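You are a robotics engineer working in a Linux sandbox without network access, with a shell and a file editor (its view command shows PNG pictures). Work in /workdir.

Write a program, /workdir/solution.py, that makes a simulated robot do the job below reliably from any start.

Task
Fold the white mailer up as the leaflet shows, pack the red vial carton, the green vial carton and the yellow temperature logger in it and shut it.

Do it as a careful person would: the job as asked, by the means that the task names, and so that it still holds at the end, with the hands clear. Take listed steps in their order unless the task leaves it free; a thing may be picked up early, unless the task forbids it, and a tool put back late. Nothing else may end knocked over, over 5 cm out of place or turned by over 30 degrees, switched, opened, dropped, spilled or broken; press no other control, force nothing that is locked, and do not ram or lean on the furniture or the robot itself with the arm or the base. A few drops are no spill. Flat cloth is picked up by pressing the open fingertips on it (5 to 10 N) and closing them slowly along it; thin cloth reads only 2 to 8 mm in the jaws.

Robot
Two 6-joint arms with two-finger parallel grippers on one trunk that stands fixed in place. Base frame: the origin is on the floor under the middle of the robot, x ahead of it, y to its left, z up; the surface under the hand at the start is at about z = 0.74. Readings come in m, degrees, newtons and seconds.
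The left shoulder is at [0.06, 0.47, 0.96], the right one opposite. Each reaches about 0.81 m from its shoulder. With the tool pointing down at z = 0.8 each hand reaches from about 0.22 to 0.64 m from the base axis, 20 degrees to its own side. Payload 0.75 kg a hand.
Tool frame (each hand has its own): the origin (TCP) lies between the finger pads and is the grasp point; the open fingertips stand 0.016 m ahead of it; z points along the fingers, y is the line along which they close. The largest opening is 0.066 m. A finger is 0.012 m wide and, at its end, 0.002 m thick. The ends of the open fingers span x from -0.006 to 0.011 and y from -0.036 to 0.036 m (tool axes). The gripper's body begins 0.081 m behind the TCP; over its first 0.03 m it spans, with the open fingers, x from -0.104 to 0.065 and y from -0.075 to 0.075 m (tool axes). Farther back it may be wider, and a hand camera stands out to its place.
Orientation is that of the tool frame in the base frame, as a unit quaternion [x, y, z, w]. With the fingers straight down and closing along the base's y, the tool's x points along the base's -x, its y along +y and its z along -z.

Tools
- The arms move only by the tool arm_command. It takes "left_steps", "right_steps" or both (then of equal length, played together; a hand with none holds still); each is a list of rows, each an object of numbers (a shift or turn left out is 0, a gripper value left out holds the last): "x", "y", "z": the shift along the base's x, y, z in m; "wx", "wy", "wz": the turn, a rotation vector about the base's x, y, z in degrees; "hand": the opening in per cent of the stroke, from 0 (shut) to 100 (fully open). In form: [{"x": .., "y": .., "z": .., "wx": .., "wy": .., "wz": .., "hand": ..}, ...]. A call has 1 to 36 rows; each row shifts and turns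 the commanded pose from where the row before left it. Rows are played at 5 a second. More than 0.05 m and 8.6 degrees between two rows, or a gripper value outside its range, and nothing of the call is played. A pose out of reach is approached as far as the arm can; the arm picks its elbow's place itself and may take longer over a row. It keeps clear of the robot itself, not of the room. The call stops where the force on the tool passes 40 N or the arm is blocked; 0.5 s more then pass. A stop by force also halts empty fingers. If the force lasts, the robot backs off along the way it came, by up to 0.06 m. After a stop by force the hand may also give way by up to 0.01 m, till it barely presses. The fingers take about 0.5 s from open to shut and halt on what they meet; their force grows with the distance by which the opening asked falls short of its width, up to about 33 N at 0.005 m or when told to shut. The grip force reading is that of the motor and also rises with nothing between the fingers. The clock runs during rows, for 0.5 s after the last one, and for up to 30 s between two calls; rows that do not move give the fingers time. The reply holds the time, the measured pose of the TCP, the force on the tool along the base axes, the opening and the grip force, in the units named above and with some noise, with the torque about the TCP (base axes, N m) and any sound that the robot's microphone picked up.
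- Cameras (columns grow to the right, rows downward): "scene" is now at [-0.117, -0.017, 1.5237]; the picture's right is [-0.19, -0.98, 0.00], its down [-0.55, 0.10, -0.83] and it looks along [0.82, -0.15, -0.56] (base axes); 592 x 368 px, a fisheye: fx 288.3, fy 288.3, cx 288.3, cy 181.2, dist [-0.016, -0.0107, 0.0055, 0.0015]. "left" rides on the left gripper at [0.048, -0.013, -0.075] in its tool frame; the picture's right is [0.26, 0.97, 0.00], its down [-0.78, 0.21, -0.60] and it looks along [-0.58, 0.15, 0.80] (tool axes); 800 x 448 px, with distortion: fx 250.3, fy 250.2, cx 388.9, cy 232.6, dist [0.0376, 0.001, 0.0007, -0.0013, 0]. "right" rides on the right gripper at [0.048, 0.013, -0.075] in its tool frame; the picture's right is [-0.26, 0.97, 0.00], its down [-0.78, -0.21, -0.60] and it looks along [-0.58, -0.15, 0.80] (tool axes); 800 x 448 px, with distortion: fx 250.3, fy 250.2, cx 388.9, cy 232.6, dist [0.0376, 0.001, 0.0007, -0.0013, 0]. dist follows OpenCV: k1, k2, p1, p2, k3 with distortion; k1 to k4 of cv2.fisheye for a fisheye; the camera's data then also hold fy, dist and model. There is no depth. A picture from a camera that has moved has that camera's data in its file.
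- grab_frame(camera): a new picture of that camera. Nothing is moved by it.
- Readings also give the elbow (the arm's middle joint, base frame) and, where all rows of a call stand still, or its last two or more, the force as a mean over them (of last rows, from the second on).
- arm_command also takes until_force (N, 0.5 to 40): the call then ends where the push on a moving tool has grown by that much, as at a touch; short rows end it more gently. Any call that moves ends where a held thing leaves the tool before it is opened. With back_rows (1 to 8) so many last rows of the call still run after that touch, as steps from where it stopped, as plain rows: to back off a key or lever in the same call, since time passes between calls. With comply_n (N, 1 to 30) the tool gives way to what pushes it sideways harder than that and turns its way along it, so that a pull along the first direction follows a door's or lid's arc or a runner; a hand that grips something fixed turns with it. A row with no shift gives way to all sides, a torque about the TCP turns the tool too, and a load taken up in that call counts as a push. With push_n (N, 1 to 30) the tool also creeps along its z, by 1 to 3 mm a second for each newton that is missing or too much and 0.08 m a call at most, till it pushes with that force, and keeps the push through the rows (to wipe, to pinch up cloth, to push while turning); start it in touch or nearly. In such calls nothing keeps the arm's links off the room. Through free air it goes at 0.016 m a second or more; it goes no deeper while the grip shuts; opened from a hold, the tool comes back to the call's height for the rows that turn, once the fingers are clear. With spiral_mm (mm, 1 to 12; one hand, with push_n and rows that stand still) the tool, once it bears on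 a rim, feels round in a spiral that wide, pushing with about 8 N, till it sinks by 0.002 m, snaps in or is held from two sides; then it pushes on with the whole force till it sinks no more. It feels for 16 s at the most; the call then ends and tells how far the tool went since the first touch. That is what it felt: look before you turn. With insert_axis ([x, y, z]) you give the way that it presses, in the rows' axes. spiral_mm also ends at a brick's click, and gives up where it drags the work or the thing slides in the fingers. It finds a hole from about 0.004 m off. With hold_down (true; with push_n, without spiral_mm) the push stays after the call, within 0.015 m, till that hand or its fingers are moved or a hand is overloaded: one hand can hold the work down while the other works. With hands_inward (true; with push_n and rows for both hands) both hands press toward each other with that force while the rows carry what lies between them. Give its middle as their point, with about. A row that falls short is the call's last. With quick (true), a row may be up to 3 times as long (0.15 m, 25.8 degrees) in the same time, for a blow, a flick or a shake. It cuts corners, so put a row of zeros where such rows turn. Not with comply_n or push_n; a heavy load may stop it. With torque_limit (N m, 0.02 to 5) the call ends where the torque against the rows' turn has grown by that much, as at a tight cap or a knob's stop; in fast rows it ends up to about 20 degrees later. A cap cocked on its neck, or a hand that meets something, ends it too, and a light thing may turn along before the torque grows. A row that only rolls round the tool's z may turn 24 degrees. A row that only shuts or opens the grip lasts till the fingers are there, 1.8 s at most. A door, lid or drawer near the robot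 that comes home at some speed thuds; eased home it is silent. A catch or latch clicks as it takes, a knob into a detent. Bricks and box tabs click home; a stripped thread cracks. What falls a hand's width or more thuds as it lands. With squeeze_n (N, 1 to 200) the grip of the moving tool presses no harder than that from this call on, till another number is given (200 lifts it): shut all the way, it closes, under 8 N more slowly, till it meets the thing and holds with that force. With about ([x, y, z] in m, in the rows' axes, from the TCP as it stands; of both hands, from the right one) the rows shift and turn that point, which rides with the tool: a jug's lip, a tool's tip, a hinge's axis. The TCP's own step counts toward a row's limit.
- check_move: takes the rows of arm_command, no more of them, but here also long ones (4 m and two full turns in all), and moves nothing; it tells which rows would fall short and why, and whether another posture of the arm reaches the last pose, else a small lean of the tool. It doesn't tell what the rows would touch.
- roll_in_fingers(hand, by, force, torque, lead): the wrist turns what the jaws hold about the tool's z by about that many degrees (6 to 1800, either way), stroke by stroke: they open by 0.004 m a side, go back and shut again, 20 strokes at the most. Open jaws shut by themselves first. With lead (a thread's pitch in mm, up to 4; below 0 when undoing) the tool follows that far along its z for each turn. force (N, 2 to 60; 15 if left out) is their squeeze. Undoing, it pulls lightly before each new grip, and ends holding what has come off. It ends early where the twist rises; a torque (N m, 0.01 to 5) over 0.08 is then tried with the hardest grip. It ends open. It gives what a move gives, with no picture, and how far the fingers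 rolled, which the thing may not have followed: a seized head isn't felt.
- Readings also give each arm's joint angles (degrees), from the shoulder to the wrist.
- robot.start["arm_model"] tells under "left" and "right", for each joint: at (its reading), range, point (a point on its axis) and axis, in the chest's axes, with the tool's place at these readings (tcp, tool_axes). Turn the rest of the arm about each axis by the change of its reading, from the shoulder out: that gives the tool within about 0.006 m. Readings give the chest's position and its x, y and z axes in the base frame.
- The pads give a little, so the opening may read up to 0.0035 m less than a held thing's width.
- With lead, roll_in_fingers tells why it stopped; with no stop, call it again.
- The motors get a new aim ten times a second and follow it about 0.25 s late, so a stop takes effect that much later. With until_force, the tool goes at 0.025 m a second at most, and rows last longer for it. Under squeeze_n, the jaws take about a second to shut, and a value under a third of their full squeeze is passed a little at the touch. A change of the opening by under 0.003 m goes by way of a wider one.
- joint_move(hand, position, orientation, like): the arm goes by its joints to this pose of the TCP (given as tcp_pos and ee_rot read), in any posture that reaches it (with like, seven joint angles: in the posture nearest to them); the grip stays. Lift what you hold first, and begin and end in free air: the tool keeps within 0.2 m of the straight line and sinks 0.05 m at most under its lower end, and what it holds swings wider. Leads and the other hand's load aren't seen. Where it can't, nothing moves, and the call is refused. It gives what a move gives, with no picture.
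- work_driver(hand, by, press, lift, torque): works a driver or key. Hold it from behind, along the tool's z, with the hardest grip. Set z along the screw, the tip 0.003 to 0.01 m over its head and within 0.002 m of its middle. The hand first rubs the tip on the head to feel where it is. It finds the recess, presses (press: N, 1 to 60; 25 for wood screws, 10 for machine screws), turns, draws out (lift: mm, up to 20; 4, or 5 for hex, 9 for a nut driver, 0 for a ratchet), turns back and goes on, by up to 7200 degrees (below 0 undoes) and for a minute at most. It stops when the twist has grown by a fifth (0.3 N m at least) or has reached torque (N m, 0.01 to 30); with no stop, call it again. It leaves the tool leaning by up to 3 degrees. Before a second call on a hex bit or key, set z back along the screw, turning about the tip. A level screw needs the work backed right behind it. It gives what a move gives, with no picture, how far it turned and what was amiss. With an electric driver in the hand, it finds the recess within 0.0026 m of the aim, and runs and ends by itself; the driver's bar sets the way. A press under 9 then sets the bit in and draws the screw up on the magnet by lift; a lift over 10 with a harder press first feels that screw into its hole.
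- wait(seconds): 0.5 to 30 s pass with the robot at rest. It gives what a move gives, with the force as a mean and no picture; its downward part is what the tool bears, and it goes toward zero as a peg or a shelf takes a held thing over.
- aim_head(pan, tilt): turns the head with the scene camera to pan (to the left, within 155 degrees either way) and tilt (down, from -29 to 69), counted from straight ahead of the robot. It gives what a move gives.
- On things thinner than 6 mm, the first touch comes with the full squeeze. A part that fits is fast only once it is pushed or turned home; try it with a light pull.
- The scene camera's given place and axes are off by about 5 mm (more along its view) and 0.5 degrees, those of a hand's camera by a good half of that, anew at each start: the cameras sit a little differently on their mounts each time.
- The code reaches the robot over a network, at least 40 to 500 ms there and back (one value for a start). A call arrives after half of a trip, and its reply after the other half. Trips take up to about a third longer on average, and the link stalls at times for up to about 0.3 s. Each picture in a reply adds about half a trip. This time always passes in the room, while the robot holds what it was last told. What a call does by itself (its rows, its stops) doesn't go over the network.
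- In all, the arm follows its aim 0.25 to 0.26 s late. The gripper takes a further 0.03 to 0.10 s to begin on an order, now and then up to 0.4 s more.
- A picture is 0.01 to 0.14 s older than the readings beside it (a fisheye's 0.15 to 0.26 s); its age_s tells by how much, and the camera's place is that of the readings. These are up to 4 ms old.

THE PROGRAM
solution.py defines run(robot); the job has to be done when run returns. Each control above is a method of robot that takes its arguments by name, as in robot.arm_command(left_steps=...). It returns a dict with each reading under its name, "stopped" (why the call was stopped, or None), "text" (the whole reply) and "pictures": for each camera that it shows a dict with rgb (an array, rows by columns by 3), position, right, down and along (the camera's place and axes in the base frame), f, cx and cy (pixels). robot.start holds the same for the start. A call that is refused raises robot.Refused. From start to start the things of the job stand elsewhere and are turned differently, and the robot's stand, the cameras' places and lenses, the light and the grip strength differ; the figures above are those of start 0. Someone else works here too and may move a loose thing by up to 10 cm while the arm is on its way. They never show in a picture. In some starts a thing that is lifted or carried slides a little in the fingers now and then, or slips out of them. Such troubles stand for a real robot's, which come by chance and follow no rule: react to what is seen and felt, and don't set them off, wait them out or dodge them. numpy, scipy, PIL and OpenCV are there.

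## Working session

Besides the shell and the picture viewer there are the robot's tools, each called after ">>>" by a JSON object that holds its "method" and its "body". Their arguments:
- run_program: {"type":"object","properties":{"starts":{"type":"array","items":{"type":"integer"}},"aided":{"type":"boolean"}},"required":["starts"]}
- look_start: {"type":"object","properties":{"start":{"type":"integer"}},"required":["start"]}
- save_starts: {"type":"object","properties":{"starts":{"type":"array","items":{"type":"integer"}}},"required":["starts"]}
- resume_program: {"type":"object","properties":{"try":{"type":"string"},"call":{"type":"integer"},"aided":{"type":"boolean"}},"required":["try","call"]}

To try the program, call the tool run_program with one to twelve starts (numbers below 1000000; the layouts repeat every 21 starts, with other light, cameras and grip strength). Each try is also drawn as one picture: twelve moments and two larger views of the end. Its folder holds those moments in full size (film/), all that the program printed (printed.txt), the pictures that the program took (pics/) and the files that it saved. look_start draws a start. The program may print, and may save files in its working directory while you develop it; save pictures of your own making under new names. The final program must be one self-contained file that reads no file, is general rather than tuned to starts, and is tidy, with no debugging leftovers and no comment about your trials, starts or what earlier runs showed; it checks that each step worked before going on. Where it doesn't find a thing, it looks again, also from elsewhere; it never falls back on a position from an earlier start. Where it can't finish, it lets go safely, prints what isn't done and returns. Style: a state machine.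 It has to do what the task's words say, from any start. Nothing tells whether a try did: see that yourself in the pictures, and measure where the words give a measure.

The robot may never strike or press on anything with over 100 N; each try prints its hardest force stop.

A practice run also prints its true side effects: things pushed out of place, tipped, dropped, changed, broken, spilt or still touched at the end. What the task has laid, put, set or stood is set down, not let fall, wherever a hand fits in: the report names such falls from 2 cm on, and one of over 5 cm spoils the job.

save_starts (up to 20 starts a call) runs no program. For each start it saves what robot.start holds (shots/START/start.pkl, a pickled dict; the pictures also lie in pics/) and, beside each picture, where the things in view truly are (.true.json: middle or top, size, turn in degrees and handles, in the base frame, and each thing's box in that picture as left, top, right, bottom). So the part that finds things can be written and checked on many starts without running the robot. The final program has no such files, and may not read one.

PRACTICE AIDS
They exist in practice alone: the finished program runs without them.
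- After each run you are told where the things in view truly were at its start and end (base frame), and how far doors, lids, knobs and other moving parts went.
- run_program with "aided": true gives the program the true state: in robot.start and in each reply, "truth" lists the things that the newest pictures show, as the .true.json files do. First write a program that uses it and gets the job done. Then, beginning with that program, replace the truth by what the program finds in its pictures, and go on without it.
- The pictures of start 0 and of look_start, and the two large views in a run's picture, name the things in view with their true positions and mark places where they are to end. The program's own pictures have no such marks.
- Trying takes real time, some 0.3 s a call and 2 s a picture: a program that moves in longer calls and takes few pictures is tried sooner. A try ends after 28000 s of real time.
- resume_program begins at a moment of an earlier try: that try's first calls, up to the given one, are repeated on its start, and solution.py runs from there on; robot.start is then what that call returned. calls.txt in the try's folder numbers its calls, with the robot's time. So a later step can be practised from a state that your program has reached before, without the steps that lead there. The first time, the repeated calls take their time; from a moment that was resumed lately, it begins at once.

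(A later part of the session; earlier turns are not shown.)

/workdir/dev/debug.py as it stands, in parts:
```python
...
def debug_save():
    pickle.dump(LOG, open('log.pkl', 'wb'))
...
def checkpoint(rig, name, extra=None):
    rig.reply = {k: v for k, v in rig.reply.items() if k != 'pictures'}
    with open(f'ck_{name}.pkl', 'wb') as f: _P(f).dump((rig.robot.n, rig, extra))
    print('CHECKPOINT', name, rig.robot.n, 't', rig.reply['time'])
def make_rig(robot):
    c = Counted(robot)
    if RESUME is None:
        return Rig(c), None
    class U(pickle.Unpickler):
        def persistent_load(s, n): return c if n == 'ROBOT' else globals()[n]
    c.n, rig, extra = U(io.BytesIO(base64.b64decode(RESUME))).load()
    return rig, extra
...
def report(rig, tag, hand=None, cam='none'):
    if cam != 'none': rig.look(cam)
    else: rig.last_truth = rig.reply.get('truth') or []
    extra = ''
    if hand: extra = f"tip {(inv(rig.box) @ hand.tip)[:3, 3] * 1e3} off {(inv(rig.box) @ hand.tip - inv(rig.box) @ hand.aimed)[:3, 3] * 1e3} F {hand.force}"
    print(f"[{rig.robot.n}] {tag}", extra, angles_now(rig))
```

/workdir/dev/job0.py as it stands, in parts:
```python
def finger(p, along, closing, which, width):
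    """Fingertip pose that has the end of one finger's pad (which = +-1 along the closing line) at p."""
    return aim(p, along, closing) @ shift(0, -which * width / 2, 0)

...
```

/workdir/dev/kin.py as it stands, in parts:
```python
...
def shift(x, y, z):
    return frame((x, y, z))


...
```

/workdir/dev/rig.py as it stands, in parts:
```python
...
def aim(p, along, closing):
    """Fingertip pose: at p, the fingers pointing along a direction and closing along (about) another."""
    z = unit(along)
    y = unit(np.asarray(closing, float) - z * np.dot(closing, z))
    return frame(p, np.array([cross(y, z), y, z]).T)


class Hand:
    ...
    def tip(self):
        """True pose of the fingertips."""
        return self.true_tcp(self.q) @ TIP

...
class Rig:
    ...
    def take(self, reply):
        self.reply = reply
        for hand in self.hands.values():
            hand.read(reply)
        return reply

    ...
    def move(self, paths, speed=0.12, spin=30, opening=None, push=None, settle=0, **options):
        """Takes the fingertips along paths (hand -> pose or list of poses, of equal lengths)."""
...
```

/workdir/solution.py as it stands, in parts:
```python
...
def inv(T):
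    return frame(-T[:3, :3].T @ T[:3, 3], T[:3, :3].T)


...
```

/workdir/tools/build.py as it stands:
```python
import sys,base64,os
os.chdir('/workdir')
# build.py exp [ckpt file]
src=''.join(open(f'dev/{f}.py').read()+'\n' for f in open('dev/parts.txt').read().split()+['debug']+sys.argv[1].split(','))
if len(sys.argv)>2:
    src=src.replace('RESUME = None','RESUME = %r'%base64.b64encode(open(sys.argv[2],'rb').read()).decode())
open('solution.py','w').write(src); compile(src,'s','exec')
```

View /workdir/runs/015_start0/pics/000_scene.png

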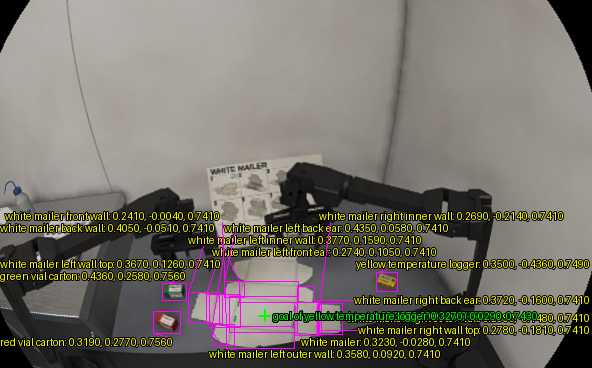

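View /workdir/runs/014_start0/film.png

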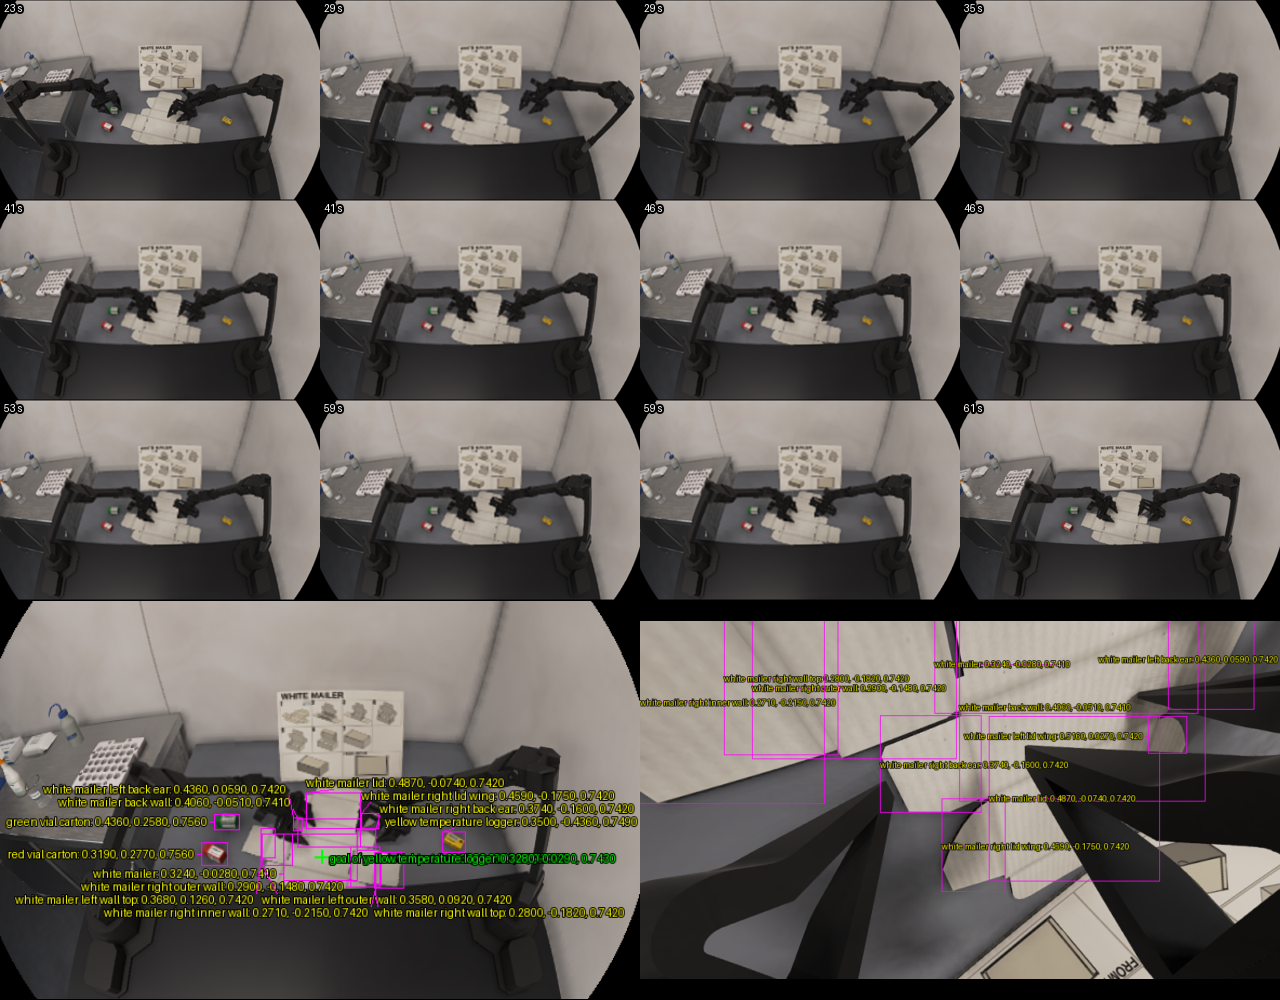

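```bash
cd /workdir && cat runs/013_start0/printed.txt | head -50; cat runs/013_start0/calls.txt | tail -5 | cut -c1-300; tail -25 runs/013_start0/solution.py | cut -c1-250; ls runs/014_start0/pics; python3 - <<'E'
import pickle,numpy as np
np.set_printoptions(suppress=True,precision=1)
for r in ('013','014'):
  L=pickle.load(open(f'runs/{r}_start0/log.pkl','rb'))
  for l in L: print(r,l['time'],(np.linalg.inv(l['box'])@l['tip']['right'])[:3,3]*1e3,np.degrees(l['lead']['right']))
E
```

```text
[330.  -81.3 716.3] ow 2 (row 2: the arm would meet the robot's body; short by 0.174 m and 0.0 degrees; no clear posture
[330.  -81.3 761.3] ow 2 (row 2: the arm would meet the robot's body; short by 0.174 m and 0.0 degrees; no clear posture
[330.  -81.3 796.3] ow 2 (row 2: the arm would meet the robot's body; short by 0.158 m and 0.0 degrees; no clear posture
[330.  -81.3 836.3] ow 2 (row 2: the arm would meet the robot's body; short by 0.14 m and 0.0 degrees; no clear posture 
[333.4 -84.6 760.3] ow 2 (row 2: the arm would meet the robot's body; short by 0.155 m and 0.0 degrees; no clear posture
[20] above tip [54.7 44.   4.5] off [-0.3 -1.   0.5] F [-8.5  8.3  7.1]  | box [0.323, -0.028, 0.741] -106.0 tilt 0
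[21] 8 tip [54.9 44.1  4.1] off [-0.1 -0.9  0.1] F [ 0.7  1.1 19.7]  | box [0.323, -0.029, 0.741] -106.0 tilt 0
[22] 18 tip [54.9 44.1  4.1] off [-0.1 -0.9  0.1] F [-0.5 -2.1 35.8]  | box [0.323, -0.029, 0.741] -106.0 tilt 0
[27] down tip [  81.  -116.    15.3] off [ 1.1 -0.5 -0.7] F [ 7.2  6.4 -6.8]  | box [0.323, -0.029, 0.741] -106.0 tilt 0
[28] touch tip [  79.2 -110.4   15.1] off [-0.8 -0.9 -0.8] F [-6.9 -6.1  4.2]  | box [0.323, -0.029, 0.741] -106.0 tilt 0
[30] push tip [  79.8 -109.2   14.9] off [-0.2  0.3 -1. ] F [ -6.1 -13.    5.7]  | box [0.323, -0.028, 0.741] -106.0 tilt 0
[32] arc 10 tip [  80.1 -109.    19.5] off [ 0.1 -1.2 -4.8] F [ 0.6 -7.1 -6.4] right back ear=5 | box [0.324, -0.028, 0.741] -106.0 tilt 0
[34] arc 20 tip [  79.8 -108.    26.4] off [-0.2 -2.4 -5.9] F [ -2.8 -10.4  -5.7] right back ear=13 | box [0.324, -0.028, 0.741] -106.0 tilt 0
[36] arc 35 tip [ 76.2 -97.5  40. ] off [-3.8  2.3 -3.5] F [-1.2 -0.4 -7. ] right back ear=2 | box [0.324, -0.028, 0.741] -106.0 tilt 0
[38] arc 50 tip [ 76.4 -92.3  46.2] off [-3.6 -1.  -6.6] F [-0.6 -1.  -5.8] right back ear=2 | box [0.324, -0.028, 0.741] -106.0 tilt 0
[40] released tip [  80.6 -130.2   53.6] off [ 0.6  0.3 -1.2] F [ 7.8  5.8 -4.6] right back ear=2 | box [0.324, -0.028, 0.741] -106.0 tilt 0
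CHECKPOINT ear 40 t 46.9
41 44.2 s grab_frame
42 45.6 s arm_command
43 45.8 s grab_frame
44 46.9 s arm_command
45 47.0 s grab_frame
    rig,_=make_rig(robot); B=rig.box; L,R=rig.left,rig.right
    for h in (L,R): h.push=np.zeros(3)
    def probe(T):
        T=T@inv(TIP); d=T[:3,3]-R.command[:3,3]; w=np.degrees(rotv(T@inv(R.command)))
        print(T[:3,3]*1e3,robot.check_move(right_steps=[dict(zip(('x','y','z','wx','wy','wz'),np.r_[d,w])),dict(x=-0.25)])['text'][30:130])
    for z in (0.70,0.745,0.78,0.82): probe(aim((0.33,-0.08,z),(0,0.3,-1),(-1,0,0)))
    probe(aim((0.33,-0.08,0.745),(0,0.3,-1),(0,1,0)))
    hold=lambda z: B@aim((0.055,0.045,z),(0,-0.7,-1),(-1,0,0))
    rig.move({L:hold(0.02)}); rig.move({L:hold(0.004)},speed=0.03); report(rig,'above',L)
    rig.move({L:hold(0.004)},push={L:(0,0,-8)}); report(rig,'8',L)
    rig.move({L:hold(0.004)},push={L:(0,0,-18)}); report(rig,'18',L)
    W=0.066
    f=lambda v,z: B@finger((0.08,-v,z),(0,0.5,-1),(0,1,1),-1,W)
    arc=lambda a,r: f(0.09+r*np.cos(np.radians(a)),0.0012+r*np.sin(np.radians(a)))
    rig.move({R:[f(0.17,0.06),f(0.147,0.01)]}); 
    rig.move({R:f(0.145,0.0012)},speed=0.02,settle=2); report(rig,'down',R,R)
    rig.move({R:arc(0,0.049)},speed=0.02); report(rig,'touch',R)
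    def F(a): return B[:3,:3]@np.array([0,np.cos(np.radians(a)),-np.sin(np.radians(a))])*6
    rig.move({R:arc(0,0.049)},push={R:F(0)}); report(rig,'push',R,R)
    for a in (10,20,35,50):
        rig.move({R:arc(a,0.048)},push={R:F(a)},speed=0.02); report(rig,f'arc {a}',R,R)
    rig.move({R:f(0.16,0.04)}); report(rig,f'released',R,R)
    checkpoint(rig,'ear')
  finally: debug_save()

055_right.json
055_right.png
058_right.json
058_right.png
060_right.json
060_right.png
062_right.json
062_right.png
064_right.json
064_right.png
067_right.json
067_right.png
069_right.json
069_right.png
013 37.4 [  81.  -116.    15.3] [-0.2 -2.   0.1  0.3 -0.3 -0.3]
013 39.6 [  79.8 -109.2   14.9] [ 0.2  0.  -0.7 -0.2  0.3  0.3]
013 41.0 [  80.1 -109.    19.5] [ 0.2 -1.9 -0.7 -0.2  0.3  0.3]
013 42.4 [  79.8 -108.    26.4] [ 0.2 -1.9 -0.7 -0.2  0.3  0.3]
013 44.0 [ 76.2 -97.5  40. ] [ 0.2 -1.9 -0.7 -0.2  0.3  0.3]
013 45.6 [ 76.4 -92.3  46.2] [ 0.2 -1.9 -0.7 -0.2  0.3  0.3]
013 46.9 [  80.6 -130.2   53.6] [-0.2 -1.9  0.1  0.3 -0.3 -0.3]
014 48.5 [ 83.3 -70.   16.6] [-1.1 -2.7  0.9  1.2 -1.2 -1.2]
014 53.5 [ 84.7 -77.   13.1] [-1.1 -2.7  0.9  1.2 -1.2 -1.2]
014 54.7 [ 76.8 -78.   13.1] [-0.2 -1.9  0.1 -0.2  0.3  0.3]
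014 56.1 [ 76.3 -72.8  17.4] [ 0.2 -1.9 -0.7 -0.2  0.3  0.3]
014 57.5 [ 75.1 -69.1  24. ] [ 0.2 -1.9 -0.7 -0.2  0.3  0.3]
014 59.0 [ 75.5 -61.1  31. ] [ 0.2 -1.9 -0.7 -0.2  0.3  0.3]
014 60.4 [  76.6 -110.6   30.5] [-0.2 -1.9  0.1  0.3 -0.3 -0.3]
```

>>> {"method": "resume_program", "body": {"try": "runs/013_start0", "call": 45, "aided": true}}

```text
start 0: the program ran to its end; ended at 66 s after 17 calls; force stops 0; side effects: mailer is still touched; picture: runs/016_start0/film.png
truly, at the start (base frame, m): white mailer middle [0.323, -0.028, 0.741], turned -106.0 degrees; red vial carton middle [0.319, 0.277, 0.756], turned -115.0 degrees; white mailer inside top [0.327, -0.029, 0.743], turned -106.0 degrees; green vial carton middle [0.436, 0.258, 0.756], turned -93.0 degrees; yellow temperature logger middle [0.35, -0.436, 0.749], turned -130.0 degrees; white mailer left wall top middle [0.367, 0.126, 0.741], turned to 0.0 degrees (shut 90.0, open 0.0); white mailer left outer wall middle [0.358, 0.092, 0.741], turned to -0.0 degrees (shut 90.0, open 0.0); white mailer left front ear middle [0.274, 0.105, 0.741], turned to -0.0 degrees (shut 90.0, open 0.0); white mailer left inner wall middle [0.377, 0.159, 0.741], turned to 0.0 degrees (shut 90.0, open 0.0); white mailer right back ear middle [0.372, -0.16, 0.741], turned to 0.0 degrees (shut 90.0, open 0.0); white mailer right outer wall middle [0.288, -0.148, 0.741], turned to -0.0 degrees (shut 90.0, open 0.0); white mailer right wall top middle [0.278, -0.181, 0.741], turned to 0.0 degrees (shut 90.0, open 0.0); white mailer left back ear middle [0.435, 0.058, 0.741], turned to 0.0 degrees (shut 90.0, open 0.0); white mailer right inner wall middle [0.269, -0.214, 0.741], turned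 to 0.0 degrees (shut 90.0, open 0.0); white mailer back wall middle [0.405, -0.051, 0.741], turned to -0.0 degrees (shut 90.0, open 0.0); white mailer front wall middle [0.241, -0.004, 0.741], turned to 0.0 degrees (shut 90.0, open 0.0)
truly, at the end (base frame, m): white mailer middle [0.325, -0.027, 0.741], turned -105.0 degrees; red vial carton middle [0.319, 0.277, 0.756], turned -115.0 degrees; white mailer inside top [0.329, -0.028, 0.743], turned -105.0 degrees; green vial carton middle [0.436, 0.258, 0.756], turned -93.0 degrees; yellow temperature logger middle [0.35, -0.436, 0.749], turned -130.0 degrees; white mailer back wall middle [0.407, -0.05, 0.741], turned to 0.0 degrees (shut 90.0, open 0.0); white mailer left back ear middle [0.436, 0.06, 0.742], turned to 0.1 degrees (shut 90.0, open 0.0); white mailer right back ear middle [0.376, -0.159, 0.743], turned to 2.7 degrees (shut 90.0, open 0.0); white mailer left outer wall middle [0.358, 0.093, 0.742], turned to 0.7 degrees (shut 90.0, open 0.0); white mailer right wall top middle [0.282, -0.181, 0.742], turned to -0.0 degrees (shut 90.0, open 0.0); white mailer right outer wall middle [0.292, -0.148, 0.742], turned to 0.1 degrees (shut 90.0, open 0.0); white mailer right inner wall middle [0.273, -0.214, 0.742], turned to -0.0 degrees (shut 90.0, open 0.0); white mailer right lid wing middle [0.46, -0.174, 0.742], turned to -0.0 degrees (shut 90.0, open 0.0); white mailer left wall top middle [0.367, 0.127, 0.742], turned to 0.0 degrees (shut 90.0, open 0.0); white mailer left lid wing middle [0.516, 0.029, 0.742], turned to 0.0 degrees (shut 90.0, open 0.0); white mailer lid middle [0.488, -0.072, 0.742], turned to -0.0 degrees (shut 90.0, open 0.0)
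truly, parts that move: white mailer left wall top turns from 90 (shut) to 0 (open) degrees: 0 at the start, 0 to 0 on the way, 0 at the end; white mailer left outer wall turns from 90 (shut) to 0 (open) degrees: -0 at the start, -0 to 0.7 on the way, 0.7 at the end; white mailer left front ear turns from 90 (shut) to 0 (open) degrees: -0 at the start, -0 to -0 on the way, -0 at the end; white mailer left inner wall turns from 90 (shut) to 0 (open) degrees: 0 at the start, 0 to 0 on the way, 0 at the end; white mailer right back ear turns from 90 (shut) to 0 (open) degrees: 0 at the start, 0 to 2.7 on the way, 2.7 at the end; white mailer right outer wall turns from 90 (shut) to 0 (open) degrees: -0 at the start, -0 to 0.1 on the way, 0.1 at the end; white mailer right wall top turns from 90 (shut) to 0 (open) degrees: 0 at the start, 0 to 0 on the way, -0 at the end; white mailer left back ear turns from 90 (shut) to 0 (open) degrees: 0 at the start, 0 to 0.1 on the way, 0.1 at the end
[45] down  right back ear=2 | box [0.324, -0.028, 0.741] -106.0 tilt 0
    finger [  80.2 -141.7    0.7] w 0.0659 0.0 [ 0.9  1.2 -4.2]
[47] squeeze  right back ear=3 left outer wall=1 | box [0.325, -0.027, 0.741] -105.0 tilt 0
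    finger [  81.4 -136.5    3.7] w 0.0452 4.3 [ 2.8 -5.4 -1.9]
[49] up 0.008  right back ear=3 left outer wall=1 | box [0.325, -0.027, 0.741] -105.0 tilt 0
    finger [  77.4 -121.4   14.7] w 0.0198 0.0 [ 2.9  2.5 -5.4]
[51] up 0.016  right back ear=3 left outer wall=1 | box [0.325, -0.027, 0.741] -105.0 tilt 0
    finger [  78.8 -111.2   25. ] w 0.0 12.1 [-0.5 -1.3 -7.6]
[53] up 0.026  right back ear=3 left outer wall=1 | box [0.325, -0.027, 0.741] -105.0 tilt 0
    finger [  79.3 -107.1   34.5] w 0.0 11.4 [-1.  -1.4 -8. ]
[55] up 0.033  right back ear=3 left outer wall=1 | box [0.325, -0.027, 0.741] -105.0 tilt 0
    finger [ 79.8 -98.8  41.7] w 0.0 11.6 [-0.3 -1.1 -6.6]
[57] released  right back ear=3 left outer wall=1 | box [0.325, -0.027, 0.741] -105.0 tilt 0
    finger [  81.6 -179.7   29.8] w 0.0659 0.1 [ 7.5  6.9 -5.8]
CHECKPOINT ear 57 t 65.5
```

```bash
cd /workdir && cat > dev/e4.py <<'E'
def run(robot):
  try:
    rig,_=make_rig(robot); B=rig.box; L,R=rig.left,rig.right
    f=lambda v,z,W=0.066: B@finger((0.08,-v,z),(0,0.3,-1),(0,1,1),-1,W)
    arc=lambda a,r: f(0.09+r*np.cos(np.radians(a)),0.0012+r*np.sin(np.radians(a)))
    def F(a,n=11): return B[:3,:3]@(np.array([0,np.cos(np.radians(a)),-np.sin(np.radians(a))])*n+np.array([0,np.sin(np.radians(a)),np.cos(np.radians(a))])*1.5*min(1,a/10))
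    def rep(t):
        report(rig,t,None,R); p=(inv(B)@R.tip@shift(0,-R.width/2,0))[:3,3]*1e3; print('    finger',p,'r',np.hypot(p[1]+90,p[2]-1.5).round(1),'a',np.degrees(np.arctan2(p[2]-1.5,-90-p[1])).round(),R.force)
    rig.move({R:[f(0.147,0.01)]}); 
    rig.move({R:f(0.145,0.0005)},speed=0.02,settle=2); rep('down')
    rig.move({R:arc(0,0.049)},speed=0.02); rig.move({R:arc(0,0.049)},push={R:F(0)}); rep('push')
    for a in (10,20,30,40,50,60):
        rig.move({R:arc(a,0.049)},push={R:F(a)},speed=0.03); rep(f'arc {a}')
    rig.move({R:f(0.17,0.04)}); rep('released')
    rig.take(rig.robot.wait(seconds=5)); rep('later')
    checkpoint(rig,'ear')
  finally: debug_save()
E
python3 tools/build.py job0,e4 runs/013_start0/ck_ear.pkl; sed -i 's/    c.n, rig, extra = U/    c.n, rig, extra = U/' dev/debug.py
```

```text
(no output)
```

>>> {"method": "resume_program", "body": {"try": "runs/013_start0", "call": 45, "aided": true}}

```text
start 0: the program ran to its end; ended at 67 s after 23 calls; force stops 0; side effects: mailer is still touched; picture: runs/017_start0/film.png
truly, at the start (base frame, m): white mailer middle [0.323, -0.028, 0.741], turned -106.0 degrees; red vial carton middle [0.319, 0.277, 0.756], turned -115.0 degrees; white mailer inside top [0.327, -0.029, 0.743], turned -106.0 degrees; green vial carton middle [0.436, 0.258, 0.756], turned -93.0 degrees; yellow temperature logger middle [0.35, -0.436, 0.749], turned -130.0 degrees; white mailer left wall top middle [0.367, 0.126, 0.741], turned to 0.0 degrees (shut 90.0, open 0.0); white mailer left outer wall middle [0.358, 0.092, 0.741], turned to -0.0 degrees (shut 90.0, open 0.0); white mailer left front ear middle [0.274, 0.105, 0.741], turned to -0.0 degrees (shut 90.0, open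 0.0); white mailer left inner wall middle [0.377, 0.159, 0.741], turned to 0.0 degrees (shut 90.0, open 0.0); white mailer right back ear middle [0.372, -0.16, 0.741], turned to 0.0 degrees (shut 90.0, open 0.0); white mailer right outer wall middle [0.288, -0.148, 0.741], turned to -0.0 degrees (shut 90.0, open 0.0); white mailer right wall top middle [0.278, -0.181, 0.741], turned to 0.0 degrees (shut 90.0, open 0.0); white mailer left back ear middle [0.435, 0.058, 0.741], turned to 0.0 degrees (shut 90.0, open 0.0); white mailer right inner wall middle [0.269, -0.214, 0.741], turned to 0.0 degrees (shut 90.0, open 0.0); white mailer back wall middle [0.405, -0.051, 0.741], turned to -0.0 degrees (shut 90.0, open 0.0); white mailer front wall middle [0.241, -0.004, 0.741], turned to 0.0 degrees (shut 90.0, open 0.0)
truly, at the end (base frame, m): white mailer middle [0.325, -0.027, 0.741], turned -105.0 degrees; red vial carton middle [0.319, 0.277, 0.756], turned -115.0 degrees; white mailer inside top [0.329, -0.028, 0.743], turned -105.0 degrees; green vial carton middle [0.436, 0.258, 0.756], turned -93.0 degrees; yellow temperature logger middle [0.35, -0.436, 0.749], turned -130.0 degrees; white mailer right back ear middle [0.377, -0.156, 0.752], turned to 26.0 degrees (shut 90.0, open 0.0); white mailer back wall middle [0.408, -0.049, 0.741], turned to 0.0 degrees (shut 90.0, open 0.0); white mailer left back ear middle [0.436, 0.061, 0.742], turned to 0.0 degrees (shut 90.0, open 0.0); white mailer left outer wall middle [0.358, 0.094, 0.742], turned to 0.1 degrees (shut 90.0, open 0.0); white mailer right wall top middle [0.283, -0.181, 0.742], turned to -0.0 degrees (shut 90.0, open 0.0); white mailer right outer wall middle [0.293, -0.147, 0.742], turned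 to 0.0 degrees (shut 90.0, open 0.0); white mailer right inner wall middle [0.274, -0.214, 0.742], turned to -0.0 degrees (shut 90.0, open 0.0); white mailer right lid wing middle [0.461, -0.173, 0.742], turned to -0.0 degrees (shut 90.0, open 0.0); white mailer left wall top middle [0.367, 0.128, 0.742], turned to -0.0 degrees (shut 90.0, open 0.0); white mailer left lid wing middle [0.517, 0.03, 0.742], turned to 0.0 degrees (shut 90.0, open 0.0); white mailer lid middle [0.489, -0.071, 0.742], turned to -0.0 degrees (shut 90.0, open 0.0)
truly, parts that move: white mailer left wall top turns from 90 (shut) to 0 (open) degrees: 0 at the start, 0 to 0 on the way, -0 at the end; white mailer left outer wall turns from 90 (shut) to 0 (open) degrees: -0 at the start, -0 to 0.1 on the way, 0.1 at the end; white mailer left front ear turns from 90 (shut) to 0 (open) degrees: -0 at the start, -0 to -0 on the way, -0 at the end; white mailer left inner wall turns from 90 (shut) to 0 (open) degrees: 0 at the start, 0 to 0 on the way, 0 at the end; white mailer right back ear turns from 90 (shut) to 0 (open) degrees: 0 at the start, 0 to 55.7 on the way, 26 at the end; white mailer right outer wall turns from 90 (shut) to 0 (open) degrees: -0 at the start, -0 to -0 on the way, 0 at the end; white mailer right wall top turns from 90 (shut) to 0 (open) degrees: 0 at the start, 0 to 0 on the way, -0 at the end; white mailer left back ear turns from 90 (shut) to 0 (open) degrees: 0 at the start, 0 to 0 on the way, 0 at the end
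[44] down  right back ear=2 | box [0.324, -0.028, 0.741] -106.0 tilt 0
    finger [  79.7 -145.2   -0.2] r 55.2 a -2.0 [-9.1 -7.   7.2]
[47] push  right back ear=1 | box [0.324, -0.028, 0.741] -106.0 tilt 0
    finger [  80.6 -137.6    0.4] r 47.6 a -1.0 [-10.7 -22.5   6.5]
[49] arc 10  right back ear=6 | box [0.325, -0.027, 0.741] -105.0 tilt 0
    finger [  81.8 -136.7    4.1] r 46.8 a 3.0 [ -2.9 -17.1  -7. ]
[51] arc 20  right back ear=18 | box [0.325, -0.027, 0.741] -105.0 tilt 0
    finger [  82.7 -134.1   14.3] r 45.9 a 16.0 [ -1.7 -15.4  -4.6]
[53] arc 30  right back ear=41 | box [0.325, -0.027, 0.741] -105.0 tilt 0
    finger [  79.  -124.4   24.2] r 41.2 a 33.0 [ 0.1 -3.1 -5.1]
[55] arc 40  right back ear=47 | box [0.325, -0.027, 0.741] -105.0 tilt 0
    finger [  75.4 -119.7   28.9] r 40.4 a 43.0 [-1.4 -2.  -7.7]
[57] arc 50  right back ear=54 | box [0.325, -0.027, 0.741] -105.0 tilt 0
    finger [  74.9 -115.9   34.1] r 41.7 a 51.0 [-2.2 -2.9 -6.9]
[59] arc 60  right back ear=56 | box [0.325, -0.027, 0.741] -105.0 tilt 0
    finger [  74.  -114.2   34. ] r 40.5 a 53.0 [-7.6 -9.1  2.6]
[61] released  right back ear=26 | box [0.325, -0.027, 0.741] -105.0 tilt 0
    finger [  79.8 -168.9   38.7] r 87.2 a 25.0 [ 7.9  7.4 -4.4]
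[63] later  right back ear=26 | box [0.325, -0.027, 0.741] -105.0 tilt 0
    finger [  80.3 -170.4   39.8] r 89.1 a 25.0 [ 6.1  5.  -4.8]
CHECKPOINT ear 63 t 66.7
```

```bash
cd /workdir && cat > dev/e4.py <<'E'
def run(robot):
  try:
    rig,_=make_rig(robot); B=rig.box; L,R=rig.left,rig.right
    f=lambda v,z: B@aim((0.08,-v,z),(0,1,-1),(0,1,1))
    arc=lambda a,r=0.036: f(0.09+r*np.cos(np.radians(a))+0.0025*np.sin(np.radians(a)),0.0015+r*np.sin(np.radians(a))-0.0025*np.cos(np.radians(a)))
    def rep(t):
        report(rig,t,None,R); p=(inv(B)@R.tip)[:3,3]*1e3; print('    finger',p,'r',np.hypot(p[1]+90,p[2]-1.5).round(1),'a',np.degrees(np.arctan2(p[2]-1.5,-90-p[1])).round(),R.force)
    rig.move({R:[f(0.16,0.04),f(0.155,0.008)]},opening={R:0}); 
    rig.move({R:arc(12)},speed=0.04)
    a0=12
    for a in (40,70,90,120,145,165):
        rig.move({R:[arc(x) for x in np.linspace(a0,a,8)]},speed=0.05); rep(f'to {a}')
        a0=max(12,a*0.35)
        rig.move({R:[arc(x) for x in np.linspace(a,a0,8)]},speed=0.05); rep(f'   back')
    rig.take(rig.robot.wait(seconds=30)); rep('later')
    checkpoint(rig,'ear')
  finally: debug_save()
E
python3 tools/build.py job0,e4 runs/017_start0/ck_ear.pkl; tail -1 runs/017_start0/calls.txt
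```

```text
68 66.8 s grab_frame
```

>>> {"method": "resume_program", "body": {"try": "runs/017_start0", "call": 68, "aided": true}}

```text
start 0: the program ran to its end; ended at 123 s after 28 calls; force stops 0; side effects: mailer is still touched; picture: runs/018_start0/film.png
truly, at the start (base frame, m): white mailer middle [0.323, -0.028, 0.741], turned -106.0 degrees; red vial carton middle [0.319, 0.277, 0.756], turned -115.0 degrees; white mailer inside top [0.327, -0.029, 0.743], turned -106.0 degrees; green vial carton middle [0.436, 0.258, 0.756], turned -93.0 degrees; yellow temperature logger middle [0.35, -0.436, 0.749], turned -130.0 degrees; white mailer left wall top middle [0.367, 0.126, 0.741], turned to 0.0 degrees (shut 90.0, open 0.0); white mailer left outer wall middle [0.358, 0.092, 0.741], turned to -0.0 degrees (shut 90.0, open 0.0); white mailer left front ear middle [0.274, 0.105, 0.741], turned to -0.0 degrees (shut 90.0, open 0.0); white mailer left inner wall middle [0.377, 0.159, 0.741], turned to 0.0 degrees (shut 90.0, open 0.0); white mailer right back ear middle [0.372, -0.16, 0.741], turned to 0.0 degrees (shut 90.0, open 0.0); white mailer right outer wall middle [0.288, -0.148, 0.741], turned to -0.0 degrees (shut 90.0, open 0.0); white mailer right wall top middle [0.278, -0.181, 0.741], turned to 0.0 degrees (shut 90.0, open 0.0); white mailer left back ear middle [0.435, 0.058, 0.741], turned to 0.0 degrees (shut 90.0, open 0.0); white mailer right inner wall middle [0.269, -0.214, 0.741], turned to 0.0 degrees (shut 90.0, open 0.0); white mailer back wall middle [0.405, -0.051, 0.741], turned to -0.0 degrees (shut 90.0, open 0.0); white mailer front wall middle [0.241, -0.004, 0.741], turned to 0.0 degrees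 (shut 90.0, open 0.0)
truly, at the end (base frame, m): white mailer middle [0.326, -0.027, 0.741], turned -105.0 degrees; red vial carton middle [0.319, 0.277, 0.756], turned -115.0 degrees; white mailer inside top [0.329, -0.028, 0.743], turned -105.0 degrees; green vial carton middle [0.436, 0.258, 0.756], turned -93.0 degrees; yellow temperature logger middle [0.35, -0.436, 0.749], turned -130.0 degrees; white mailer right back ear middle [0.382, -0.138, 0.765], turned to 83.8 degrees (shut 90.0, open 0.0); white mailer back wall middle [0.408, -0.049, 0.741], turned to 0.0 degrees (shut 90.0, open 0.0); white mailer left back ear middle [0.437, 0.061, 0.742], turned to 0.1 degrees (shut 90.0, open 0.0); white mailer right outer wall middle [0.293, -0.147, 0.742], turned to 0.0 degrees (shut 90.0, open 0.0); white mailer left outer wall middle [0.358, 0.094, 0.742], turned to 0.1 degrees (shut 90.0, open 0.0); white mailer right wall top middle [0.284, -0.181, 0.742], turned to -0.0 degrees (shut 90.0, open 0.0); white mailer right lid wing middle [0.462, -0.173, 0.742], turned to -0.0 degrees (shut 90.0, open 0.0); white mailer right inner wall middle [0.275, -0.214, 0.742], turned to -0.0 degrees (shut 90.0, open 0.0); white mailer left wall top middle [0.368, 0.128, 0.742], turned to -0.0 degrees (shut 90.0, open 0.0); white mailer left lid wing middle [0.517, 0.03, 0.742], turned to 0.0 degrees (shut 90.0, open 0.0); white mailer lid middle [0.489, -0.071, 0.742], turned to -0.0 degrees (shut 90.0, open 0.0)
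truly, parts that move: white mailer left wall top turns from 90 (shut) to 0 (open) degrees: 0 at the start, 0 to 0 on the way, -0 at the end; white mailer left outer wall turns from 90 (shut) to 0 (open) degrees: -0 at the start, -0 to 0.1 on the way, 0.1 at the end; white mailer left front ear turns from 90 (shut) to 0 (open) degrees: -0 at the start, -0 to -0 on the way, -0 at the end; white mailer left inner wall turns from 90 (shut) to 0 (open) degrees: 0 at the start, 0 to 0 on the way, 0 at the end; white mailer right back ear turns from 90 (shut) to 0 (open) degrees: 0 at the start, 0 to 163.4 on the way, 83.8 at the end; white mailer right outer wall turns from 90 (shut) to 0 (open) degrees: -0 at the start, -0 to -0 on the way, 0 at the end; white mailer right wall top turns from 90 (shut) to 0 (open) degrees: 0 at the start, 0 to 0 on the way, -0 at the end; white mailer left back ear turns from 90 (shut) to 0 (open) degrees: 0 at the start, 0 to 0.1 on the way, 0.1 at the end
[67] to 40  right back ear=42 | box [0.325, -0.027, 0.741] -105.0 tilt 0
    finger [  80.  -120.7   20. ] r 35.9 a 31.0 [-1.3 -3.1 -7.6]
[69]    back  right back ear=29 | box [0.325, -0.027, 0.741] -105.0 tilt 0
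    finger [  81.8 -125.5    7.4] r 36.0 a 9.0 [1.4 2.2 4.1]
[71] to 70  right back ear=63 | box [0.325, -0.027, 0.741] -105.0 tilt 0
    finger [  79.9 -107.2   31.2] r 34.3 a 60.0 [-0.9 -2.9 -7.7]
[73]    back  right back ear=34 | box [0.325, -0.027, 0.741] -105.0 tilt 0
    finger [  81.5 -124.1   13.5] r 36.1 a 19.0 [1.6 3.1 3.8]
[75] to 90  right back ear=81 | box [0.325, -0.027, 0.741] -105.0 tilt 0
    finger [ 81.1 -95.   34.8] r 33.7 a 81.0 [-7.2 -6.4  4.2]
[77]    back  right back ear=39 | box [0.325, -0.027, 0.741] -105.0 tilt 0
    finger [  81.1 -121.8   18. ] r 35.8 a 27.0 [2.5 2.8 3.7]
[79] to 120  right back ear=112 | box [0.325, -0.027, 0.741] -105.0 tilt 0
    finger [ 80.9 -75.9  33. ] r 34.5 a 114.0 [-5.9 -6.9  5.8]
[81]    back  right back ear=56 | box [0.325, -0.027, 0.741] -105.0 tilt 0
    finger [  80.4 -117.8   22.8] r 35.0 a 37.0 [1.9 2.7 4.6]
[83] to 145  right back ear=140 | box [0.325, -0.027, 0.741] -105.0 tilt 0
    finger [ 80.4 -62.4  23.3] r 35.1 a 142.0 [-5.8 -6.   5.9]
[85]    back  right back ear=71 | box [0.325, -0.027, 0.741] -105.0 tilt 0
    finger [  80.7 -113.4   27.4] r 34.9 a 48.0 [1.9 2.4 4. ]
[87] to 165  right back ear=163 | box [0.325, -0.027, 0.741] -105.0 tilt 0
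    finger [ 80.5 -56.4  12.6] r 35.4 a 162.0 [-4.5 -6.2  6.5]
[89]    back  right back ear=84 | box [0.325, -0.027, 0.741] -105.0 tilt 0
    finger [  81.8 -111.    29.8] r 35.2 a 53.0 [1.7 2.3 3.2]
[91] later  right back ear=84 | box [0.326, -0.027, 0.741] -105.0 tilt 0
    finger [  80.2 -113.5   26.6] r 34.4 a 47.0 [-1.6  0.4  1.3]
CHECKPOINT ear 91 t 122.8
```

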